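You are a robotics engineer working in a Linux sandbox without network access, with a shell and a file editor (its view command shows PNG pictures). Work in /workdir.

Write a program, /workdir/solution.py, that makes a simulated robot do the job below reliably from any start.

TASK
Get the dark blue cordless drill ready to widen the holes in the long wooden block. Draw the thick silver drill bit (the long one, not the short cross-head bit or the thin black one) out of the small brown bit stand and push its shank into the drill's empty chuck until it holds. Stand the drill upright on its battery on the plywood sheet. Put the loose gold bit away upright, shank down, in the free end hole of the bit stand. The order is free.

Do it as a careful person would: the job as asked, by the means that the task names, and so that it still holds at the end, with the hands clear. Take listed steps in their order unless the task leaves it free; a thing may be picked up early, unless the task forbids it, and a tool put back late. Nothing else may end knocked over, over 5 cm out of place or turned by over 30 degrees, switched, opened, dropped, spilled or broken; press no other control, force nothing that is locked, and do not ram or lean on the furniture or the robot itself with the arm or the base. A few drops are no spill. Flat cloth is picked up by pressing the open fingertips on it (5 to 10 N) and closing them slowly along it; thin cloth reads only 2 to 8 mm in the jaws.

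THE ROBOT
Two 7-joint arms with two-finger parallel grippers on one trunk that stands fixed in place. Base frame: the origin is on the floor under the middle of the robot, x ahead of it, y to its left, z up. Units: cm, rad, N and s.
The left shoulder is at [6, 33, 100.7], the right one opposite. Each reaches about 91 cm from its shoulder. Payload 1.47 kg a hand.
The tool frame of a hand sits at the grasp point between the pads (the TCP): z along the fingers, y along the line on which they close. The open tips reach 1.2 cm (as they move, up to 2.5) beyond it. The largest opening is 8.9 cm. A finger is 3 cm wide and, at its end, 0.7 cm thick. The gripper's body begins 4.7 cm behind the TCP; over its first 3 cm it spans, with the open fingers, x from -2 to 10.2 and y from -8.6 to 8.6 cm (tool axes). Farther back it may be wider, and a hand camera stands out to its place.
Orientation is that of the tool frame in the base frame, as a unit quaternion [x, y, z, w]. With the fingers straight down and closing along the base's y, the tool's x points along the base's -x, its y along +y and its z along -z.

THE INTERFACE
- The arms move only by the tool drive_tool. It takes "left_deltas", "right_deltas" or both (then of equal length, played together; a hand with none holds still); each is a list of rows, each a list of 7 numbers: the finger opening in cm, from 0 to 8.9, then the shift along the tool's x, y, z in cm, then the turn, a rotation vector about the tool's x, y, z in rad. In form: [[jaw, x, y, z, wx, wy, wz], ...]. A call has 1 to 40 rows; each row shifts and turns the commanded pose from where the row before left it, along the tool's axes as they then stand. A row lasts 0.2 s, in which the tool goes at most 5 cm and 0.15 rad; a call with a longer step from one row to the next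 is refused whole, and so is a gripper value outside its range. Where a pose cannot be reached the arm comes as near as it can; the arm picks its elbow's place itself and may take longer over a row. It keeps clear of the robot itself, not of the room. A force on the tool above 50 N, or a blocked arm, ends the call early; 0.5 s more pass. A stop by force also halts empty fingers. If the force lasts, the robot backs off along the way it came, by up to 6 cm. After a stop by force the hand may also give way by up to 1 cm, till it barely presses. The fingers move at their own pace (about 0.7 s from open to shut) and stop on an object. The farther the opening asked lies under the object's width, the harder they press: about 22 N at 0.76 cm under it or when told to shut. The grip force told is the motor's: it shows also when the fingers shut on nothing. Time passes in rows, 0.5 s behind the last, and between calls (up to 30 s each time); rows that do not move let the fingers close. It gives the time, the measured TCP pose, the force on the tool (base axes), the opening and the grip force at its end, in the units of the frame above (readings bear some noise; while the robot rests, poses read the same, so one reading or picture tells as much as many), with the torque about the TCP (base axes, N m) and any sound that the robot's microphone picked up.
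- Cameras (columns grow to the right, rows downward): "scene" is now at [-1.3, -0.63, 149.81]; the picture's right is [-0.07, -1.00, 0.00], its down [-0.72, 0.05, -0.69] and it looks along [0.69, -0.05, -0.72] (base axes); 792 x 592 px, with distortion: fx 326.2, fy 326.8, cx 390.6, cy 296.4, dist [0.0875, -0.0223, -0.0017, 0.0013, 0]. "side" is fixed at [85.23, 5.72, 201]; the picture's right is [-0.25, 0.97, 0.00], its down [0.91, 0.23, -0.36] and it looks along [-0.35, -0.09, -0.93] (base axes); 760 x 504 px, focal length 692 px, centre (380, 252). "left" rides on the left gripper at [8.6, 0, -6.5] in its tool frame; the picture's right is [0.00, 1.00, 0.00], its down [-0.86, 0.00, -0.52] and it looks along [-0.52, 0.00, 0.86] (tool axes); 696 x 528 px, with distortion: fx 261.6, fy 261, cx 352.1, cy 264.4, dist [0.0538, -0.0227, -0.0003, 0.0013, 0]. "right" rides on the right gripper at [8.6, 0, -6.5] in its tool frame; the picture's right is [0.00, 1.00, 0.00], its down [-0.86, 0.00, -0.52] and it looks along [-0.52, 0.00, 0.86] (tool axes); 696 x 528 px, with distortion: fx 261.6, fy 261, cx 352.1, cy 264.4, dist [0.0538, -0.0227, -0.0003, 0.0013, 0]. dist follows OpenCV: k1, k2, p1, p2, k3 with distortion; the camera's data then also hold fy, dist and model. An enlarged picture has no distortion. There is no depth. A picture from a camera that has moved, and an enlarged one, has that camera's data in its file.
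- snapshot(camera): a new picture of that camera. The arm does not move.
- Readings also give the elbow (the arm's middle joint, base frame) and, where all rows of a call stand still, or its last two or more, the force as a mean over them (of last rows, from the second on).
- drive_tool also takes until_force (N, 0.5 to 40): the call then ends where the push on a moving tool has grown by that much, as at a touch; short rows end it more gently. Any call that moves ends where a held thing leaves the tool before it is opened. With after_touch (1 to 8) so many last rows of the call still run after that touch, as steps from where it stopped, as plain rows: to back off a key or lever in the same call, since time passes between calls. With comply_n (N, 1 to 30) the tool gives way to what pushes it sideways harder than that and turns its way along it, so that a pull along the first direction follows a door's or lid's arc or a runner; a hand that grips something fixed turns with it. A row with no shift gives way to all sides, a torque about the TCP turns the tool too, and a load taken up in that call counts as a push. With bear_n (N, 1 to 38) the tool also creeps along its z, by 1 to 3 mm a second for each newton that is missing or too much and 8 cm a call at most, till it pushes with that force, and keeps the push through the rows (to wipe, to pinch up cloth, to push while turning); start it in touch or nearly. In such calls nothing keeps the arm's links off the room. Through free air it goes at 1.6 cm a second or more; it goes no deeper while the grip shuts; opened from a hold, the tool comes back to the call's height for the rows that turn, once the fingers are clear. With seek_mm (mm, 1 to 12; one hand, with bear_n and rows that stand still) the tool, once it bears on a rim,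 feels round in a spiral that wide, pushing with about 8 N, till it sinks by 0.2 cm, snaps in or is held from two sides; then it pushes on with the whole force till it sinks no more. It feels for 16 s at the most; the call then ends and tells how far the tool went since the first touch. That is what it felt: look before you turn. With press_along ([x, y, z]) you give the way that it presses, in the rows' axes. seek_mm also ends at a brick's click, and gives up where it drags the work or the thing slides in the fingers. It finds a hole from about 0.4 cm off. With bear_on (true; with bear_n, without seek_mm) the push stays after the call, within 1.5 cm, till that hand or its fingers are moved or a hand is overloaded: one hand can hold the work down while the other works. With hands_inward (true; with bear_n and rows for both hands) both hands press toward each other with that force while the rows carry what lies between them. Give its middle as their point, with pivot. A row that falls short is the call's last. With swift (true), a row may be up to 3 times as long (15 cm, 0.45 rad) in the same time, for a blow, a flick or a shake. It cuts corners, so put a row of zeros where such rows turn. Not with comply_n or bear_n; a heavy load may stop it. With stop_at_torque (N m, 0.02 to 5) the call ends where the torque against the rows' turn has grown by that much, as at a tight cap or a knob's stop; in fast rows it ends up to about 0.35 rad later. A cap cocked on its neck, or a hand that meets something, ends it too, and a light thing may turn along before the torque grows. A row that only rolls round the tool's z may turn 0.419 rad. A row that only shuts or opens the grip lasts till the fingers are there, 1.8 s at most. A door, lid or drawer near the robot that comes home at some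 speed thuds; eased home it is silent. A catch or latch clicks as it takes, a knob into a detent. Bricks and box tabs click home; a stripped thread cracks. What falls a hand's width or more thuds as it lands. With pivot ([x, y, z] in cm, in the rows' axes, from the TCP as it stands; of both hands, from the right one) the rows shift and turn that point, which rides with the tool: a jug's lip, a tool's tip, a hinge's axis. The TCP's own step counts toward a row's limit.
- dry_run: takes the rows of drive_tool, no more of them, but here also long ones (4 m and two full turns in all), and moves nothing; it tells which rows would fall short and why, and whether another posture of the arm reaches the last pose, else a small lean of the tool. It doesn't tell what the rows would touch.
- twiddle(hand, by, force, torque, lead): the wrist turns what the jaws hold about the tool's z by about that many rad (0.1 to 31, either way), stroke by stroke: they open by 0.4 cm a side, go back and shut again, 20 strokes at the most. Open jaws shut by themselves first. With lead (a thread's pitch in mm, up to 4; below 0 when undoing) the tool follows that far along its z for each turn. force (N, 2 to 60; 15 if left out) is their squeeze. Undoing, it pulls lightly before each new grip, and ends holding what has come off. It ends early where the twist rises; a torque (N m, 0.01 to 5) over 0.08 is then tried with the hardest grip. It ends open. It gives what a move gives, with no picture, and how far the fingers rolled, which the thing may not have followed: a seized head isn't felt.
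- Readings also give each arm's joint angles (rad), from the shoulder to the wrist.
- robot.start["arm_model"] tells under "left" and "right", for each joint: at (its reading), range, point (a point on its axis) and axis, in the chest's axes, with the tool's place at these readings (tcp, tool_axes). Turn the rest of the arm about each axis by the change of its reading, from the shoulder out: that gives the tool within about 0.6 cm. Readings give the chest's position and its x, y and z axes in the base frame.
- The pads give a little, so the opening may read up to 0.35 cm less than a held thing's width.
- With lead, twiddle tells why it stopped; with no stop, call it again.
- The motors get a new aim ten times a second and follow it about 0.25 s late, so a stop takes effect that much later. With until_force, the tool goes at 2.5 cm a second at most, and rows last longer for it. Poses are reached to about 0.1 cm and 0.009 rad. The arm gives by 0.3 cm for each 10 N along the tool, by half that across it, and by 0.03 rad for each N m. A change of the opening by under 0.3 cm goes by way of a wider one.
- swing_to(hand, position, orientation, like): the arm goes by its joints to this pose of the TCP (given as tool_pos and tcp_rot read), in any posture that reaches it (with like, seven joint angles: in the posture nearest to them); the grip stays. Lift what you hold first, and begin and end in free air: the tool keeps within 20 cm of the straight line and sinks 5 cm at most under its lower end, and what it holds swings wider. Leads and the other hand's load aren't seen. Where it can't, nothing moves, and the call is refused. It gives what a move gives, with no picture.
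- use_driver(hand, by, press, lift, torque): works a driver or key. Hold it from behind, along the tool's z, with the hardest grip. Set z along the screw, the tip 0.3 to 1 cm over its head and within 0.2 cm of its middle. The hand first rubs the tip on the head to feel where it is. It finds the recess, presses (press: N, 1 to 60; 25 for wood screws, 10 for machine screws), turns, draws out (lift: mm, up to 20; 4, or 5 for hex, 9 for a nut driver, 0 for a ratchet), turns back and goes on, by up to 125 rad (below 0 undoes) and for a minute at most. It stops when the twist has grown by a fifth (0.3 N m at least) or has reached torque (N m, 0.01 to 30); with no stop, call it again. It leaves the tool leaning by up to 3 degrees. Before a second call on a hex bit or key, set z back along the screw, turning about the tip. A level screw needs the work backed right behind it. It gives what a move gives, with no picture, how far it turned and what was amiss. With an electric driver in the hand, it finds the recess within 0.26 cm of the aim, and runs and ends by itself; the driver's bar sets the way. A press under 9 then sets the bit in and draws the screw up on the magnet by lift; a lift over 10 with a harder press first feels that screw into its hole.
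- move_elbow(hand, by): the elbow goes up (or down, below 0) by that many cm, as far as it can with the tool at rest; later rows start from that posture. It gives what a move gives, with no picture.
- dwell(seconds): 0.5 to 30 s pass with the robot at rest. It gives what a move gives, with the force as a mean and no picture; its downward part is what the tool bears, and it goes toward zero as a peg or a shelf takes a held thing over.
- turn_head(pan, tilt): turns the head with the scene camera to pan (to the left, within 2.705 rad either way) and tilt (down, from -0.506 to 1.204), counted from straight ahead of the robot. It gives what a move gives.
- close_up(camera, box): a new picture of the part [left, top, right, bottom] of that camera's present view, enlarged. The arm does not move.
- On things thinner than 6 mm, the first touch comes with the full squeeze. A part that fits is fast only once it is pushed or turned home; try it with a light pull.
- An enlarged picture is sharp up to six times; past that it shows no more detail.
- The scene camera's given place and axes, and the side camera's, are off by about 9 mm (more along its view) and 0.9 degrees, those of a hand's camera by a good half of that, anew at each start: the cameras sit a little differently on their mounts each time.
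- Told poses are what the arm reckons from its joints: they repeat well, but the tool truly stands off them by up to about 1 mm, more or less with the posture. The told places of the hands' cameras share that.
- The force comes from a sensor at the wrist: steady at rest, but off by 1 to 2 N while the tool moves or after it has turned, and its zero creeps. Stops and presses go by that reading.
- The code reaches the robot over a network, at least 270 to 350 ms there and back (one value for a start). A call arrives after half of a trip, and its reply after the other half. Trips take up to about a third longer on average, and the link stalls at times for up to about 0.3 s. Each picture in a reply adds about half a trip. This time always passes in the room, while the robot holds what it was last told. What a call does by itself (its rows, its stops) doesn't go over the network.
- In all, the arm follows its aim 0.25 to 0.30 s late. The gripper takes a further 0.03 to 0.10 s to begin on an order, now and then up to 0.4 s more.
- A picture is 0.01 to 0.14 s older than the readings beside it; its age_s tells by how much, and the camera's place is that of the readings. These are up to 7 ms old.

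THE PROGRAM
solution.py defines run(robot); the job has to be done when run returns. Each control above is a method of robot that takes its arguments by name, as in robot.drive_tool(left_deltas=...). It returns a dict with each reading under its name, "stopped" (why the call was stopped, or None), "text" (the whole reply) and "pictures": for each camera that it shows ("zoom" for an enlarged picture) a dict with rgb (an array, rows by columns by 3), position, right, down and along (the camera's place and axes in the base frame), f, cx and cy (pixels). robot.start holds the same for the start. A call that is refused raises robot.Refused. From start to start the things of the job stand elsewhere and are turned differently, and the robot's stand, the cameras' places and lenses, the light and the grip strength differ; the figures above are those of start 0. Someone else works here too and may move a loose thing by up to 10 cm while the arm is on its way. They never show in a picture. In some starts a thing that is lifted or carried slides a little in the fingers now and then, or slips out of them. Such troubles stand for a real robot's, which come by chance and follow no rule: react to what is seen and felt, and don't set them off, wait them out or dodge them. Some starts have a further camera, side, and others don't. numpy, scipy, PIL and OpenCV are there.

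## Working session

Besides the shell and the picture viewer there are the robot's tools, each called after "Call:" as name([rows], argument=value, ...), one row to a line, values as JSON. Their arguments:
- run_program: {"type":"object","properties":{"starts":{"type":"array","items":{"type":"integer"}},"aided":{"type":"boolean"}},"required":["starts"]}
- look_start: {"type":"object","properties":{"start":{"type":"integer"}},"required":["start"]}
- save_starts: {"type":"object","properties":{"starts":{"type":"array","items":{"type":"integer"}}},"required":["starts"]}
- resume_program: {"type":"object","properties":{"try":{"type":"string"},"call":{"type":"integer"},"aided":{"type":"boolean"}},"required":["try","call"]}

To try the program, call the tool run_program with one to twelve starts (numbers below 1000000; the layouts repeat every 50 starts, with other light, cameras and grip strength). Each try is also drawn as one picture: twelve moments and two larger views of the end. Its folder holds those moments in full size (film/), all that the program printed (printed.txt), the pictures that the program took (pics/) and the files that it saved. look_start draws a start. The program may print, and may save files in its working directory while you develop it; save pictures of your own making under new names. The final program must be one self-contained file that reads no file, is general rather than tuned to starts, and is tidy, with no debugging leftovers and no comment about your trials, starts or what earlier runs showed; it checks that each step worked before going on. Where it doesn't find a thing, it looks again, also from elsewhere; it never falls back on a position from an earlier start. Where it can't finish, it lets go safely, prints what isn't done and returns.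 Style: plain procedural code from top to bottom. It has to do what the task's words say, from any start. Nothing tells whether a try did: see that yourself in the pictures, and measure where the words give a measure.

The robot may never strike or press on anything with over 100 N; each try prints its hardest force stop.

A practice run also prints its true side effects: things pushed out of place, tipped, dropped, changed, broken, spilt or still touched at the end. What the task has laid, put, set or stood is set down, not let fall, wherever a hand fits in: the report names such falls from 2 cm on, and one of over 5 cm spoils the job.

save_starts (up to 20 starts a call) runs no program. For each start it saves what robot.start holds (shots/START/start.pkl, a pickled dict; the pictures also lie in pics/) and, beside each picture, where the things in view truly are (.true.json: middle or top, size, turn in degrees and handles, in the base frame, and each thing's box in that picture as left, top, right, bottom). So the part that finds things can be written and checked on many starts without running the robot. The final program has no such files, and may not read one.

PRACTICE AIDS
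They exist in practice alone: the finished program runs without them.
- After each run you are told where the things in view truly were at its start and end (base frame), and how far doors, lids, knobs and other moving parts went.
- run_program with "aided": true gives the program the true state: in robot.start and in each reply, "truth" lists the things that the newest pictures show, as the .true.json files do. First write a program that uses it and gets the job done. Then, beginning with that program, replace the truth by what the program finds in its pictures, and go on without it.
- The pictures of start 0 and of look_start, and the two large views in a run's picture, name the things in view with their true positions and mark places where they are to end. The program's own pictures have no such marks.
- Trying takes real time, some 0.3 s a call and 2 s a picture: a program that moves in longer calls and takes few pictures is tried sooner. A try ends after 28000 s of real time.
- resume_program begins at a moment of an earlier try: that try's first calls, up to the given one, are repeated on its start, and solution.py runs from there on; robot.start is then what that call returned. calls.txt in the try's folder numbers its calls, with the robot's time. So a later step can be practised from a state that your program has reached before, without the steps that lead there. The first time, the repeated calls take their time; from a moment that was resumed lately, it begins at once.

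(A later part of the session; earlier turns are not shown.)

```bash
cd /workdir && ls && cat src/a_head.py src/b_geom.py
```

```text
base.py
kin.py
lg.sh
m1.py
m2.py
mont.py
off.py
pics
runs
shots
solution.py
src
start0
t1.py
t2.py
t3.py
t4.py
t5.py
tab.py
v
x1.py
x2.py
x3.py
x4.py
x5.py
x6.py
x7.py
x8.py
xl.py
"""Stand the drill on the plywood, fit the silver bit into its chuck and put the gold bit away.

Lengths are in cm in the base frame; a pose is a pair (position, rotation matrix).
"""
import itertools

import cv2
import numpy as np
from scipy import ndimage
from scipy.optimize import least_squares, minimize
from scipy.spatial.transform import Rotation

UP = np.array([0.0, 0.0, 1.0])
WIDE = 8.9                      # largest finger opening
FINGER_END = 2.45               # tips of nearly shut fingers beyond the TCP
PLYWOOD_THICK = 1.2
BLOCK_HEIGHT = 10.1
RING_HEIGHT, RING_RADIUS = 28.55, 2.45
CHUCK_RISE, CHUCK_REACH = 2.65, 5.85  # the chuck's mouth above and ahead of the ring's middle
STAND_HEIGHT, HOLE_DEPTH = 3.4, 2.4
SLOTS = (5.25, 1.75, -1.75, -5.25)  # holes along the stand, the free end first
BIT_LENGTH = 9.5
SURVEY_VIEWS = ((15, 0, 73, 180), (-8, -60, 60, 90), (15, 30, 60, 90), (-8, 0, 45, 0),  # y of the aim; yaw, pitch, roll
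                (15, -30, 60, -90), (15, 0, 73, 0), (-8, -90, 55, 0), (15, -90, 45, 0))
EYE = np.array([8.6, 0, -6.5])  # the hand's camera and its axes, in tool axes
EYE_AXES = np.array([[0, -0.8563, -0.5165], [1, 0, 0], [0, -0.5165, 0.8563]])


class Trouble(Exception):
    """A step did not work."""


# ---------------------------------------------------------------- geometry

def unit(v):
    v = np.asarray(v, float)
    return v / np.linalg.norm(v, axis=-1, keepdims=True)


def turn(axis, angle):
    return Rotation.from_rotvec(np.multiply.outer(angle, axis)).as_matrix()


def turn_between(first, second):
    """The rotation vector, in the first frame's axes, that leads to the second."""
    return Rotation.from_matrix(first.T @ second).as_rotvec()


def apply(rotations, vectors):
    return np.einsum('...ij,...j->...i', rotations, vectors)


def heading(yaw):
    return np.stack([np.cos(yaw), np.sin(yaw), np.zeros_like(yaw)], -1)


def yaw_of(v):
    return np.arctan2(v[1], v[0])


def wrap(angle):
    return (angle + np.pi) % (2 * np.pi) - np.pi


def pointing(yaw, pitch, roll=0.0):
    """Tool axes with the fingers toward yaw and pitch below level; without roll the camera is on top."""
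    return Rotation.from_euler('ZYZ', [yaw, np.pi / 2 + pitch, np.pi + roll]).as_matrix()


def between(first, second, step, swing, eased=False):
    """Poses after the first up to the second, evenly spaced or with a gentle start and stop."""
    shift, spin = second[0] - first[0], turn_between(first[1], second[1])
    count = int(max(np.linalg.norm(shift) / step, np.linalg.norm(spin) / swing)) + 1
    parts = np.linspace(0, 1, count + 1)
    if eased:
        parts = (1 - np.cos(np.linspace(0, np.pi, min(count + 10, 40) + 1))) / 2
    return [(first[0] + shift * part, first[1] @ turn(spin, part)) for part in parts[1:]]


# ---------------------------------------------------------------- arm model and clearance

def forward(model, joints):
    """TCP, tool axes, joint points and joint axes for rows of joint angles."""
    joints = np.atleast_2d(joints)
    rotation, shift = np.tile(np.eye(3), (len(joints), 1, 1)), np.zeros((len(joints), 3))
    points, axes = [], []
    for point, axis, angles in zip(model['point'], model['axis'], (joints - model['at']).T):
        points.append(rotation @ point + shift)
        axes.append(rotation @ axis)
        rotation = rotation @ turn(axis, angles)
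        shift = points[-1] - rotation @ point
    return rotation @ model['tcp'] + shift, rotation @ model['tool_axes'].T, np.stack(points, 1), np.stack(axes, 1)


def angle_about(axis, u, v):
    return np.arctan2(np.cross(u, v) @ axis, np.sum(u * v, -1) - (u @ axis) * (v @ axis))


def two_turns(a, b, u, v, sign):
    """Angles about the square axes b and then a that take u to v, and whether there are any."""
    rest = np.sum(u * u, -1) - (v @ a) ** 2 - (u @ b) ** 2
    middle = np.outer(v @ a, a) + np.outer(u @ b, b) + np.outer(sign * np.sqrt(np.maximum(rest, 0)), np.cross(a, b))
    return angle_about(a, middle, v), angle_about(b, u, middle), rest >= 0


def postures(model, pose):
    """Joint angles that reach a pose, sampled over the last joint's range."""
    axis, point = model['axis'], model['point']
    low, high = model['range'].T
    grid = np.meshgrid(np.linspace(low[6], high[6], 120) - model['at'][6], [1, -1], [1, -1])
    q7, wrist_side, shoulder_side = (g.ravel() for g in grid)
    whole, last = pose[1] @ model['tool_axes'], turn(axis[6], q7)
    span = last @ (whole.T @ (point[0] - pose[0]) + model['tcp'] - point[6]) + point[6] - point[5]
    upper, fore = point[0] - point[3], point[5] - point[3]
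    cosine = (upper @ upper + fore @ fore - np.sum(span * span, 1)) / (2 * np.linalg.norm(upper) * np.linalg.norm(fore))
    bend = angle_about(axis[3], upper, fore)
    q4 = np.sign(bend) * np.arccos(np.clip(cosine, -1, 1)) - bend
    q6, q5, solved = two_turns(-axis[5], -axis[4], turn(axis[3], -q4) @ upper - fore, span, wrist_side)
    root = whole @ (turn(axis[3], q4) @ turn(axis[4], q5) @ turn(axis[5], q6) @ last).transpose(0, 2, 1)
    q1, q2, _ = two_turns(axis[0], axis[1], np.tile(axis[2], (len(root), 1)), root @ axis[2], shoulder_side)
    q3 = angle_about(axis[2], axis[1], (turn(axis[0], q1) @ turn(axis[1], q2)).transpose(0, 2, 1) @ root @ axis[1])
    joints = (np.column_stack([q1, q2, q3, q4, q5, q6, q7]) + model['at'] - low) % (2 * np.pi) + low
    return joints[solved & (abs(cosine) < 1) & (joints > low + 0.2).all(1) & (joints < high - 0.2).all(1)]


def follow(model, joints, pose):
    """Least joint motion to a nearby pose, and what is still missing from it."""
    for _ in range(3):
        tcp, tool, points, axes = forward(model, joints)
        miss = np.hstack([(pose[0] - tcp) / 30, np.cross(tool, pose[1][None], axis=1).sum(2) / 2])
        effect = np.concatenate([np.cross(axes, tcp[:, None] - points) / 30, axes], 2)
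        damped = effect.transpose(0, 2, 1) @ effect + 0.002 * np.eye(6)
        joints = joints + (effect @ np.linalg.solve(damped, miss[..., None]))[..., 0]
    return joints, np.linalg.norm(miss, axis=1)


def hand_balls(opening):
    """Balls (x, y, z, radius in tool axes) that cover the gripper and its camera."""
    half = opening / 2
    side = [(x, half + 0.4, z, 0.45) for x in (-1.1, 1.1) for z in (2.0, 0.7, -0.6)]
    side += [(0, half + 0.8, -2, 1.3), (0, half + 2.4, -3.4, 1.1), (0, 4.4 + 0.73 * half, -4.8, 1.0),
             (0, 2.9, -7, 2.7), (0, 2.2, -10, 3.3), (0, 1.4, -13.5, 3.9)]
    middle = [(0, 0, -7, 2.7), (0, 0, -17, 4.6), (0, 0, -21, 4.4), (0, 0, -25.5, 5), (9, 0, -8.3, 2.3), (5.5, 0, -11, 1.3)]
    return np.array(side + [(x, -y, z, r) for x, y, z, r in side] + middle)


def arm_balls(model, joints, opening):
    """Centres and radii of the balls that cover the hand and, with room to spare, the arm."""
    tcp, tool, points, axes = forward(model, joints)
    hand = hand_balls(opening)
    elbow, wrist = points[:, 3], points[:, 5]
    fore = axes[:, 4] * np.sum((elbow - wrist) * axes[:, 4], 1, keepdims=True)
    links = [(elbow, 10), ((elbow + points[:, 0]) / 2, 9), (wrist + fore, 8), (wrist + 0.75 * fore, 8), (wrist + 0.5 * fore, 8)]
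    links += [(wrist + part * fore + side * axes[:, 5], 6.5) for part in (0, 0.25) for side in (-4, 4)]
    centres = np.concatenate([tcp[:, None] + hand[:, :3] @ tool.transpose(0, 2, 1), np.stack([c for c, _ in links], 1)], 1)
    return centres, np.r_[hand[:, 3], [r for _, r in links]]


def room_gap(world, centres, radii, ignore=()):
    """Least distance from balls to the desk and the known things, each an upright box."""
    gap = centres[..., 2] - world['desk'] + np.where(radii < 0.5, 3, 0)
    for name, (top, half, yaw) in world['boxes'].items():
        if name not in ignore:
            local = (centres - top) @ turn(UP, yaw)
            outside = np.concatenate([abs(local[..., :2]) - half, local[..., 2:]], -1)
            gap = np.minimum(gap, np.linalg.norm(np.maximum(outside, 0), axis=-1) + np.minimum(outside.max(-1), 0))
    return (gap - radii).min(-1)


def arm_gap(world, hand, joints, opening, ignore=()):
    """Least distance of an arm in these postures from the room and from the rest of the robot."""
    centres, radii = arm_balls(world['model'][hand], joints, opening)
    other = 'right' if hand == 'left' else 'left'
    others, sizes = arm_balls(world['model'][other], joints_now(world, other), world['read'][other + '_opening'])
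    apart = np.linalg.norm(centres[:, :, None] - others[0], axis=-1) - radii[:, None] - sizes
    neck = np.hypot(centres[..., 0] + 11, centres[..., 1]) - radii - 6
    head = np.linalg.norm(centres - [-6, 0, 152], axis=-1) - radii - 12
    refused = [20 * (np.linalg.norm(joints - posture, axis=-1) - 0.3) for posture in world['refused']]
    return np.min([room_gap(world, centres, radii, ignore), apart.min((1, 2)), neck.min(1), head.min(1), *refused], 0)


def strain(model, joints):
    """How awkward postures are: near joint limits, stretched out, or with the elbow low."""
    low, high = model['range'].T
    near = np.maximum(0.55 - np.minimum(joints - low, high - joints), 0)
    points = forward(model, joints)[2]
    sag = np.maximum(points[:, 0, 2] + 10 - points[:, 3, 2], 0)
    return (25 * (near ** 2).sum(1) + 25 * np.maximum(0.85 - joints[:, 3], 0) ** 2 + 0.3 * joints[:, 2] ** 2
            + 0.05 * sag ** 2 + 100 * (near.max(1) > 0.37))


def rate_path(world, hand, path, opening, ignore=(), starts=None):
    """The best posture from which the arm can go straight from pose to pose, and its cost."""
    model = world['model'][hand]
    if starts is None:
        starts = postures(model, path[0])
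        if len(starts) == 0:
            return None, np.inf
        starts = starts[np.argsort(strain(model, starts))[:40]]
    joints, gap, worst = starts, arm_gap(world, hand, starts, opening, ignore), strain(model, starts)
    for first, second in zip(path, path[1:]):
        for pose in between(first, second, 3.0, 0.12):
            after, miss = follow(model, joints, pose)
            jerk = np.maximum(abs(after - joints).max(1) - 0.25, 0)
            worst = np.maximum(worst, strain(model, after) + 30 * jerk + 100 * (miss > 0.01))
            joints, gap = after, np.minimum(gap, arm_gap(world, hand, after, opening, ignore))
    cost = worst + 2 * np.maximum(2 - gap, 0) ** 2 + 100 * (gap < 0.2)
    cost += 0.04 * ((starts - joints_now(world, hand)) ** 2).sum(1)
    return starts[cost.argmin()], cost.min()


def choose_path(world, hand, options, opening, ignore=()):
    """Of (own cost, path, tag) options, the best as (posture, path, tag, cost)."""
    best = (None, None, None, 90)
    balls = hand_balls(opening)
    for own, path, tag in sorted(options, key=lambda option: option[0]):
        gap = min(room_gap(world, place + balls[:, :3] @ tool.T, balls[:, 3], ignore) for place, tool in path)
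        if gap > 0.2 and own + 2 * max(2 - gap, 0) ** 2 < best[3] - 0.3:
            start, cost = rate_path(world, hand, path, opening, ignore)
            if own + cost < best[3]:
                best = (start, path, tag, own + cost)
    if best[0] is None:
        raise Trouble(f'the {hand} arm has no clear way there')
    return best


# ---------------------------------------------------------------- moving

def joints_now(world, hand):
    return np.array(world['read'][hand + '_joint angles'])


def pose_now(world, hand):
    read = world['read']
    return read[hand + '_tool_pos'] + world['offset'][hand], Rotation.from_quat(read[hand + '_tcp_rot']).as_matrix()


def force_now(world, hand):
    return np.array(world['read'][hand + '_contact_force'])


def play(world, hand, rows, **options):
    """Run rows without their finger opening; tell whether the call was stopped."""
    rows = [[world['jaw'][hand], *map(float, row)] for row in rows]
    for first in range(0, len(rows), 40):
        world['read'] = world['robot'].drive_tool(**{hand + '_deltas': rows[first:first + 40]}, **options)
        if world['read']['stopped']:
            return True
    return False


def rest(world, hand, rows=2):
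    play(world, hand, [np.zeros(6)] * rows)


def set_jaw(world, hand, opening):
    world['jaw'][hand] = opening
    rest(world, hand, 3)
    return world['read'][hand + '_opening']


def glide(world, hand, path, step=3.0, swing=0.1, eased=False, **options):
    """Go straight from pose to pose; tell whether the move was stopped."""
    poses = [pose_now(world, hand)]
    for pose in path:
        poses += between(poses[-1], pose, step, swing, eased)
    rows = [np.r_[a[1].T @ (b[0] - a[0]), turn_between(a[1], b[1])] for a, b in zip(poses, poses[1:])]
    return play(world, hand, rows, **options)


def shift_by(world, hand, shift, step=2.0, **options):
    place, tool = pose_now(world, hand)
    return glide(world, hand, [(place + shift, tool)], step, **options)


def travel(world, hand, goal):
    """Go by the joints to a posture, on a detour where the direct way is not clear; tell whether it got there."""
    model, start = world['model'][hand], joints_now(world, hand)
    opening = world['read'][hand + '_opening']
    low, high = model['range'].T
    random = np.random.default_rng(0)
    ends = arm_gap(world, hand, [start, goal], opening)
    wanted = np.minimum(np.minimum(ends[0] + 0.3 * np.arange(40), ends[1] + 0.3 * np.arange(40)[::-1]) - 0.5, 9)
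    best, least = None, np.inf
    for spread in np.linspace(0, 0.8, 150):
        via = np.clip((start + goal) / 2 + spread * random.normal(size=7), low + 0.25, high - 0.25)
        way = np.vstack([np.linspace(start, via, 20), np.linspace(via, goal, 20)])
        gap = arm_gap(world, hand, way, opening)
        tcp = forward(model, way)[0]
        detour = np.linalg.norm(np.diff(tcp, axis=0), axis=1).sum() - np.linalg.norm(tcp[-1] - tcp[0])
        cost = max((wanted - gap).max(), 0) + spread + 0.03 * detour
        if cost < least and gap.min() > min(ends.min() - 0.5, 2):
            best, least = way, cost
        if least < spread + 0.3:
            break
    if best is None:
        raise Trouble(f'the {hand} arm has no clear way to its next posture')
    done = 0
    while done < 39:
        for stop in range(39, done, -1):
            tcp, tool = forward(model, best[done:stop + 1])[:2]
            straight = abs(best[done:stop + 1] - np.linspace(best[done], best[stop], len(tcp))).max() < 0.08
            bulge = np.linalg.norm(tcp - np.linspace(tcp[0], tcp[-1], len(tcp)), axis=1).max()
            if straight and bulge < 15 and tcp[:, 2].min() > min(tcp[0, 2], tcp[-1, 2]) - 3:
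                break
        try:
            world['read'] = world['robot'].swing_to(hand=hand, position=tcp[-1].tolist(), like=best[stop].tolist(),
                                                    orientation=Rotation.from_matrix(tool[-1]).as_quat().tolist())
        except world['robot'].Refused:
            world['refused'].append(best[stop])
            return False
        if world['read']['stopped']:
            raise Trouble(f'the {hand} arm was stopped on its way')
        done = stop
    return True


def reach(world, hand, options, opening, ignore=()):
    """Bring the hand to the beginning of the best of these paths; give that path and its tag."""
    world['refused'] = []
    for _ in range(6):
        start, path, tag, _ = choose_path(world, hand, options, opening, ignore)
        if travel(world, hand, start):
            world['refused'] = []
            return path, tag
    raise Trouble(f'the {hand} arm cannot swing there')


def new_world(robot):
    start = robot.start
    models = {}
    for hand in ('left', 'right'):
        model = {key: np.array(value, float) for key, value in start['arm_model'][hand].items()}
        model['axis'] = unit(model['axis'])
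        model['point'] += start['chest position']
        model['tcp'] += start['chest position']
        models[hand] = model
    return {'robot': robot, 'read': start, 'model': models, 'jaw': {'left': WIDE, 'right': WIDE}, 'boxes': {}, 'desk': 75.0,
            'mount': {camera: np.zeros(6) for camera in ('left', 'right', 'scene')}, 'whole': {}, 'refused': [],
            'offset': {'left': np.zeros(3), 'right': np.zeros(3)}, 'standing': [BIT_LENGTH - HOLE_DEPTH] * 4}
```

```bash
cd /workdir && cat src/c_see.py src/d_cal.py
```

```text
# ---------------------------------------------------------------- pictures

def as_picture(world, camera, shown):
    lens = np.array([[shown['f'], 0, shown['cx'] - 0.5], [0, shown.get('fy', shown['f']), shown['cy'] - 0.5], [0, 0, 1]])
    axes = Rotation.from_matrix(np.column_stack([shown['right'], shown['down'], shown['along']])).as_matrix()
    balls = [arm_balls(world['model'][hand], joints_now(world, hand), world['read'][hand + '_opening']) for hand in world['model']]
    picture = {'camera': camera, 'rgb': np.asarray(shown['rgb'], np.uint8), 'told': (np.array(shown['position'], float), axes),
               'lens': lens, 'dist': np.array(shown.get('dist', np.zeros(5)), float),
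               'balls': np.vstack([np.column_stack([centres[0], radii]) for centres, radii in balls])}
    if camera != 'scene':  # keep the tool's place in step with its camera's
        world['offset'][camera] = shown['position'] - axes @ EYE_AXES.T @ EYE - world['read'][camera + '_tool_pos']
    return remount(picture, world['mount'][camera])


def remount(picture, error):
    """Correct the told camera pose by the shift and turn of its mount."""
    place, axes = picture['told']
    picture['place'], picture['axes'] = place + axes @ error[:3], axes @ turn(error[3:], 1)
    return picture


def project(picture, points):
    local = (points - picture['place']) @ picture['axes']
    depth = np.maximum(local[..., 2], 0.4 * np.hypot(local[..., 0], local[..., 1]) + 1e-6)
    x, y = local[..., 0] / depth, local[..., 1] / depth
    (k1, k2, p1, p2, k3), lens, square = picture['dist'], picture['lens'], x * x + y * y
    swell = 1 + square * (k1 + square * (k2 + square * k3)) + 2 * (p1 * y + p2 * x)
    swell = np.where(square < 4, swell, 1)
    return np.stack([lens[0, 0] * (x * swell + p2 * square) + lens[0, 2], lens[1, 1] * (y * swell + p1 * square) + lens[1, 2]], -1)


def sights(picture, pixels):
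    """Lines of sight in the camera's axes."""
    flat = cv2.undistortPoints(np.array(pixels, float).reshape(-1, 1, 2), picture['lens'], picture['dist'])[:, 0]
    return unit(np.column_stack([flat, np.ones(len(flat))]))


def snap(world, camera, point=None, radius=0):
    """A new picture, enlarged round a point if one is given."""
    if point is None:
        world['whole'][camera] = as_picture(world, camera, world['robot'].snapshot(camera=camera)['pictures'][camera])
        return world['whole'][camera]
    view = dict(world['whole'][camera])
    if camera != 'scene':
        place, tool = pose_now(world, camera)
        view['place'], view['axes'] = place + tool @ EYE, tool @ EYE_AXES
    size = np.array(view['rgb'].shape[1::-1])
    corners = project(view, point + radius * np.vstack([view['axes'].T[:2], -view['axes'].T[:2]]))
    half = np.clip((np.ptp(corners, axis=0) / size).max(), 1 / 6, 1) * size / 2
    middle = np.clip(corners.mean(0), half, size - half)
    box = np.r_[middle - half, middle + half].round().astype(int).tolist()
    return as_picture(world, camera, world['robot'].close_up(camera=camera, box=box)['pictures']['zoom'])


def eye_pose(target, yaw, pitch, roll, distance):
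    """The tool pose from which the hand's camera sees a target just clear of the fingers (angles in degrees)."""
    tool = pointing(*np.radians([yaw, pitch, roll]))
    return target - tool @ (EYE + distance * unit([-0.3, 0, 0.95])), tool


def sheet_of_points(middle, half, step, across=(1, 0, 0), down=(0, 1, 0)):
    """A grid of points in a plane, level unless other directions are given for its columns and rows."""
    columns, rows = (step * np.arange(-round(h / step), round(h / step) + 1) for h in half)
    return middle + np.multiply.outer(rows, down)[:, None] + np.multiply.outer(columns, across)


def colours(picture, points, unhidden=False):
    """The colours seen at a grid of points; NaN outside the picture and, if asked, where the robot hides them."""
    rgb = picture['rgb'].astype(np.float32)
    if unhidden:
        rows, columns = np.mgrid[2:rgb.shape[0]:4, 2:rgb.shape[1]:4]
        offsets, radii = (picture['balls'][:, :3] - picture['place']) @ picture['axes'], np.maximum(picture['balls'][:, 3] + 0.3, 1.2)
        reach = np.sqrt(np.maximum((offsets ** 2).sum(1) - radii ** 2, 0))
        hit = ((sights(picture, np.dstack([columns, rows])) @ offsets.T > reach) & (reach > 2)).any(1)
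        rgb[cv2.resize(hit.reshape(rows.shape).astype(np.uint8), rgb.shape[1::-1]) > 0] = np.nan
    return cv2.remap(rgb, project(picture, points).astype(np.float32), None, cv2.INTER_LINEAR, borderValue=(np.nan,) * 3)


def look_from(world, target, yaw, dip, distance, radius):
    """An enlarged picture by the left hand, looking as nearly as it can toward yaw and down by dip degrees."""
    wanted = pointing(yaw, np.radians(dip))[:, 2]
    options = []
    for angles in itertools.product(range(0, 360, 15), range(0, 91, 15), (0, 90, 180, 270)):
        place, tool = eye_pose(target, *angles, distance)
        options.append((100 * (1 - unit(target - place - tool @ EYE) @ wanted), [(place, tool)], None))
    reach(world, 'left', options, world['read']['left_opening'])
    rest(world, 'left', 1)
    return snap(world, 'left', target, radius)


# ---------------------------------------------------------------- camera mounts

def landmarks(picture, height):
    """Lines of sight and descriptors of features, found in the picture as it would look from above."""
    points = sheet_of_points(np.array([60, 5, height]), (45, 75), 0.15)
    grey = colours(picture, points, True).mean(2)
    usable = cv2.erode(np.isfinite(grey).astype(np.uint8), np.ones((15, 15)))
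    grey = np.log(np.nan_to_num(grey, nan=100) + 30)
    grey = np.clip(128 + 400 * (grey - cv2.GaussianBlur(grey, None, 15)), 0, 255).astype(np.uint8)
    spots, looks = cv2.SIFT_create(2500).detectAndCompute(grey, usable)
    places = points[0, 0] + 0.15 * np.array([(spot.pt[0] - 0.25, spot.pt[1] - 0.25, 0) for spot in spots])
    return unit(places - picture['place']) @ picture['axes'], looks


def meeting(first, first_sights, second, second_sights):
    """Where pairs of lines of sight meet, and by what angle they miss each other."""
    a, b, base = first_sights @ first['axes'].T, second_sights @ second['axes'].T, second['place'] - first['place']
    normal = np.cross(a, b)
    size = np.linalg.norm(normal, axis=1)
    far_a, far_b = (np.sum(np.cross(base, v) * normal, 1) / size ** 2 for v in (b, a))
    return first['place'] + a * far_a[:, None], normal @ base / size / np.hypot(far_a, far_b)


def calibrate(world, pictures):
    """Find how the cameras sit on their mounts, and the desk's height, from features seen in several pictures."""
    marks = [landmarks(picture, world['desk'] + PLYWOOD_THICK) for picture in pictures]
    pairs = []
    for i, j in itertools.combinations(range(len(pictures)), 2):
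        found = cv2.BFMatcher().knnMatch(marks[i][1], marks[j][1], k=2)
        found = np.array([(m.queryIdx, m.trainIdx) for m, n in found if m.distance < 0.75 * n.distance], int).reshape(-1, 2)
        a, b = marks[i][0][found[:, 0]], marks[j][0][found[:, 1]]
        points, miss = meeting(pictures[i], a, pictures[j], b)
        sound = (abs(miss) < 0.05) & (points[:, 2] > -20) & (points[:, 2] < 110)
        pairs.append((pictures[i], a[sound], pictures[j], b[sound]))

    def misses(errors):
        world['mount'].update(left=errors[:6], scene=errors[6:])
        for picture in pictures:
            remount(picture, world['mount'][picture['camera']])
        return np.concatenate([meeting(*pair)[1] for pair in pairs])

    errors = np.zeros(12)
    for slack in (0.01, 0.003, 0.001):
        errors = least_squares(misses, errors, loss='cauchy', f_scale=slack, x_scale=np.tile([1, 1, 1, 0.02, 0.02, 0.02], 2)).x
    heights = np.concatenate([meeting(*pair)[0][:, 2] for pair in pairs])[abs(misses(errors)) < 0.002]
    common = max(np.arange(60, 90, 0.1), key=lambda level: np.sum(abs(heights - level) < 0.3))
    world['desk'] = np.median(heights[abs(heights - common) < 0.4]) - PLYWOOD_THICK
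    return pairs
```

```bash
cd /workdir && cat src/e_find.py src/g_steps.py
```

```text
# ---------------------------------------------------------------- finding things

def ramp(value, zero, one):
    return np.clip((value - zero) / (one - zero), 0, 1)


def tint(rgb):
    """Lightness, redness and yellowness as logarithms."""
    red, green, blue = np.moveaxis(np.log(rgb + 8), -1, 0)
    return np.stack([(red + green + blue) / 3, red - green, green - blue], -1)


def desk_tint(world, pictures):
    """The grey of the desk as one camera sees it; all colours are judged against it."""
    points = sheet_of_points(np.array([65, 15, world['desk']]), (25, 45), 0.5)
    seen = np.vstack([tint(colours(picture, points, True)).reshape(-1, 3) for picture in pictures])
    seen = seen[seen[:, 0] > np.nanpercentile(seen[:, 0], 90) - 0.5]
    return np.median(seen[seen[:, 2] < np.percentile(seen[:, 2], 15) + 0.06], 0)


def shade(world, picture, points, kind, unhidden=True):
    """How much each point looks like a kind of surface, from 0 to 1."""
    light, red, yellow = np.moveaxis(tint(colours(picture, points, unhidden)) - world['grey'][picture['camera']], -1, 0)
    return {'dark': ramp(light, -0.4, -0.9),
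            'pale wood': ramp(yellow, 0.05, 0.11) * ramp(light, -0.6, -0.35),
            'brown': ramp(red, 0.09, 0.15) * ramp(light, -1.0, -0.7),
            'orange': ramp(red, 0.12, 0.25) * ramp(yellow, 0.3, 0.55) * ramp(light, -1.4, -1.0),
            'gold': ramp(red, 0.03, 0.1) * ramp(yellow, 0.22, 0.38),
            'violet': ramp(yellow, -0.25, -0.36)}[kind]


def agreed(world, pictures, points, kind, power=2):
    """The shade of points over all pictures that show them; only what truly lies at the points agrees."""
    shades = np.array([shade(world, picture, points, kind) for picture in pictures])
    return (np.nansum(shades, 0) / np.maximum(np.isfinite(shades).sum(0), len(pictures) / 3)) ** power


def patch(u, v, half_length, half_width, rim=0):
    """Weights that average over a rectangle, less the average over a rim round it."""
    step = np.hypot(u[0, 1] - u[0, 0], v[0, 1] - v[0, 0])
    beyond = np.maximum(abs(u) - half_length, abs(v) - half_width)
    inner = ramp(beyond, step / 2, -step / 2)
    outer = ramp(beyond - rim, step / 2, -step / 2) - inner
    return inner / inner.sum() - outer / max(outer.sum(), 1e-9)


def hoop(u, v, radius, width):
    """Weights that average along a circle."""
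    weights = np.exp(-0.5 * ((np.hypot(u, v) - radius) / width) ** 2)
    return weights / weights.sum()


def best_fit(points, layers, size, yaws):
    """Place, yaw and score of the best fit of a pattern; a layer is a map and a function that gives its weights."""
    step = np.linalg.norm(points[0, 1] - points[0, 0])
    near = sheet_of_points(np.zeros(3), (size, size), step)
    best = (None, None, -np.inf)
    for yaw in yaws:
        u, v = near @ heading(yaw), near @ heading(yaw + np.pi / 2)
        score = sum(cv2.filter2D(np.float32(layer), -1, weights(u, v), borderType=cv2.BORDER_CONSTANT) for layer, weights in layers)
        if score.max() > best[2]:
            best = (points.reshape(-1, 3)[score.argmax()], yaw, score.max())
    return best


def work_area(world, height, step):
    return sheet_of_points(np.array([62, 0, world['desk'] + height]), (38, 66), step)


def find_fixtures(world, pictures):
    """Note the wooden block and the clamp as obstacles, and the spots on the plywood with room for the drill."""
    points = work_area(world, BLOCK_HEIGHT, 0.4)
    holes = (agreed(world, pictures, points, 'dark'), lambda u, v: hoop(abs(u) - 7.6, v, 0, 0.4) - hoop(abs(u) - 7.6, v, 1.8, 0.4))
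    wood = (agreed(world, pictures, points, 'pale wood'), lambda u, v: patch(u, v, 17, 4))
    top, yaw, score = best_fit(points, [holes, wood], 18, np.radians(np.arange(0, 180, 3)))
    print('block', top, np.degrees(yaw), score)
    if score < 1.15:
        raise Trouble('the wooden block is not in sight')
    world['boxes']['block'] = (top, np.array([19.6, 5.7]), yaw)
    points = work_area(world, 6, 0.4)
    clamp = (agreed(world, pictures, points, 'violet'), lambda u, v: patch(u, v, 5, 1))
    top, yaw, score = best_fit(points, [clamp], 6, np.radians(np.arange(0, 180, 10)))
    print('clamp', top, np.degrees(yaw), score)
    if score > 0.1:
        world['boxes']['clamp'] = (top + 3 * UP, np.array([9, 2.5]), yaw)
    points = work_area(world, PLYWOOD_THICK, 1)
    sheet = ndimage.binary_fill_holes(agreed(world, pictures, points, 'pale wood') > 0.3)
    roomy = (ndimage.distance_transform_edt(np.pad(sheet, 1))[1:-1, 1:-1] > 22) & (room_gap(world, points[..., None, :] + 7 * UP, np.zeros(1)) > 9.9)
    print('ply', points[sheet].mean(0), roomy.sum(), points[roomy].min(0), points[roomy].max(0))
    if not roomy.any():
        raise Trouble('the plywood sheet is not in sight')
    world['spots'] = points[roomy]


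def find_drill(world, pictures, points):
    """The middle of the upright drill's orange ring among level points at its height, and the yaw of the chuck."""
    ring = (agreed(world, pictures, points, 'orange', 1), lambda u, v: 2 * (hoop(u, v, RING_RADIUS, 0.25) - hoop(u, v, 4, 0.4)))
    body = (agreed(world, pictures, points - 3 * UP, 'dark'), lambda u, v: patch(u, v, 1.5, 1.5) / 2)
    handle = (agreed(world, pictures, points - 16 * UP, 'dark'), lambda u, v: patch(u, v, 1, 1) / 2)
    battery = (agreed(world, pictures, points - 22.6 * UP, 'dark'), lambda u, v: patch(u - 2, v, 6, 3.5, 1))
    chuck = (agreed(world, pictures, points + CHUCK_RISE * UP, 'dark'), lambda u, v: patch(u - 4.2, v, 1.6, 1.3, 1) / 2)
    place, yaw, score = best_fit(points, [ring, body, handle, battery, chuck], 10.5, np.radians(np.arange(0, 360, 4)))
    print('drill', place, np.degrees(yaw), score)
    return find_ring(world, pictures, place, 1), yaw


def find_ring(world, pictures, near, doubt):
    """The exact middle of the orange ring."""
    points = sheet_of_points(near, (doubt + 4, doubt + 4), 0.04)
    orange = np.nansum([shade(world, picture, points, 'orange', False) for picture in pictures], 0) / len(pictures)
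    place, _, score = best_fit(points, [(orange, lambda u, v: hoop(u, v, RING_RADIUS, 0.1) - hoop(u, v, 3.4, 0.2))], 4, [0.0])
    print('ring', place, score)
    return place


def find_stand(world, pictures, points, yaws):
    """The middle of the stand's top among level points at its height, and the yaw of its row of holes."""
    top = (agreed(world, pictures, points, 'brown'), lambda u, v: patch(u, v, 7, 3, 1.2))
    place, yaw, score = best_fit(points, [top], 9.5, yaws)
    print('stand', place, np.degrees(yaw), score)
    return place, yaw


# ---------------------------------------------------------------- the steps

def park_right(world):
    reach(world, 'right', [(0, [(np.array([30.0, -52, 118]), pointing(0.9, 0.7))], None)], WIDE)


def note_drill(world, ring, yaw):
    world['drill'] = (ring, yaw)
    world['boxes']['drill'] = (ring + 1.5 * heading(yaw) + 4.6 * UP, np.array([4.5, 3.2]), yaw)
    world['boxes']['battery'] = (ring + 2.3 * heading(yaw) - 21 * UP, np.array([6.5, 3.8]), yaw)


def note_stand(world, middle, yaw):
    world['stand'] = (middle, yaw)
    world['boxes']['stand'] = (middle, np.array([7, 3]), yaw)
    for slot, along in enumerate(SLOTS):
        world['boxes'][slot] = (middle + along * heading(yaw) + world['standing'][slot] * UP, np.array([0.3, 0.3]), yaw)


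def survey(world):
    """Look at the desk from all round, calibrate the cameras on these pictures and find the larger things."""
    world['boxes'] = {'unseen': (np.array([78, 0, 110]), np.array([40, 90]), 0.0)}
    world['read'] = world['robot'].turn_head(pan=0.05, tilt=0.85)
    park_right(world)
    pictures = []
    for side, *angles in SURVEY_VIEWS:
        reach(world, 'left', [(0, [eye_pose(np.array([58, side, 76]), *angles, 58)], None)], WIDE)
        rest(world, 'left', 1)
        pictures.append(snap(world, 'left'))
    pictures.append(snap(world, 'scene'))
    calibrate(world, pictures)
    world['grey'] = {'left': desk_tint(world, pictures[:-1]), 'scene': desk_tint(world, pictures[-1:])}
    world['boxes'] = {}
    find_fixtures(world, pictures)
    note_drill(world, *find_drill(world, pictures, work_area(world, RING_HEIGHT, 0.4)))
    note_stand(world, *find_stand(world, pictures, work_area(world, STAND_HEIGHT, 0.4), np.radians(np.arange(0, 180, 6))))


def ease_off(world, hand):
    """Give way to what presses on the opened fingers, until nothing does."""
    for _ in range(10):
        rest(world, hand, 3)
        push = np.array(world['read'][hand + '_mean force'])
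        if np.linalg.norm(push) < 0.8:
            return
        shift_by(world, hand, 0.7 * unit(push), 0.3)


def carry_drill(world):
    ring, yaw = world['drill']
    options = []
    spots = world['spots']
    for wish, slant, facing in itertools.product(((58, -24), (55, -20)), (95, 110, 120, 130), (150, 160)):
        spot = spots[np.linalg.norm(spots[:, :2] - wish, axis=1).argmin()]
        tool, last = pointing(yaw + np.radians(slant), 0.35), pointing(np.radians(facing + slant), 0.35)
        grip, end = ring - 1.05 * UP + 0.3 * tool[:, 2], spot + (RING_HEIGHT - 1.05) * UP
        path = [(grip - 8 * tool[:, 2], tool), (grip, tool), (grip + 13 * UP, tool), (end + 12 * UP, last), (end + 2.5 * UP, last),
                (end - 2 * UP, last), (end - 2 * UP - 8 * heading(yaw_of(last[:, 2])), last)]
        options.append((0.2 * (facing - 150) + 0.2 * abs(slant - 120), path, None))
    path, _ = reach(world, 'left', options, WIDE, ['drill'])
    rest(world, 'left', 1)
    moved = find_ring(world, [snap(world, 'left')], ring, 3) - ring
    glide(world, 'left', [(path[1][0] + moved, path[1][1])], 2)
    set_jaw(world, 'left', 0)
    rel(world, 'grip')
    for pose, step in zip(path[2:5], (2, 1, 2)):
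        glide(world, 'left', [pose], step, eased=True)
        rel(world, 'carry')
    shift_by(world, 'left', -4 * UP, 0.2, until_force=6)
    shift_by(world, 'left', -0.4 * UP, 0.15)
    rel(world, 'down')
    for opening, drop in ((6.8, 1.3), (WIDE, 0)):
        set_jaw(world, 'left', opening)
        shift_by(world, 'left', -drop * UP, 0.3)
        ease_off(world, 'left')
    shift_by(world, 'left', path[6][0] - path[5][0])
    rel(world, 'free')
    return path[5][0]
```

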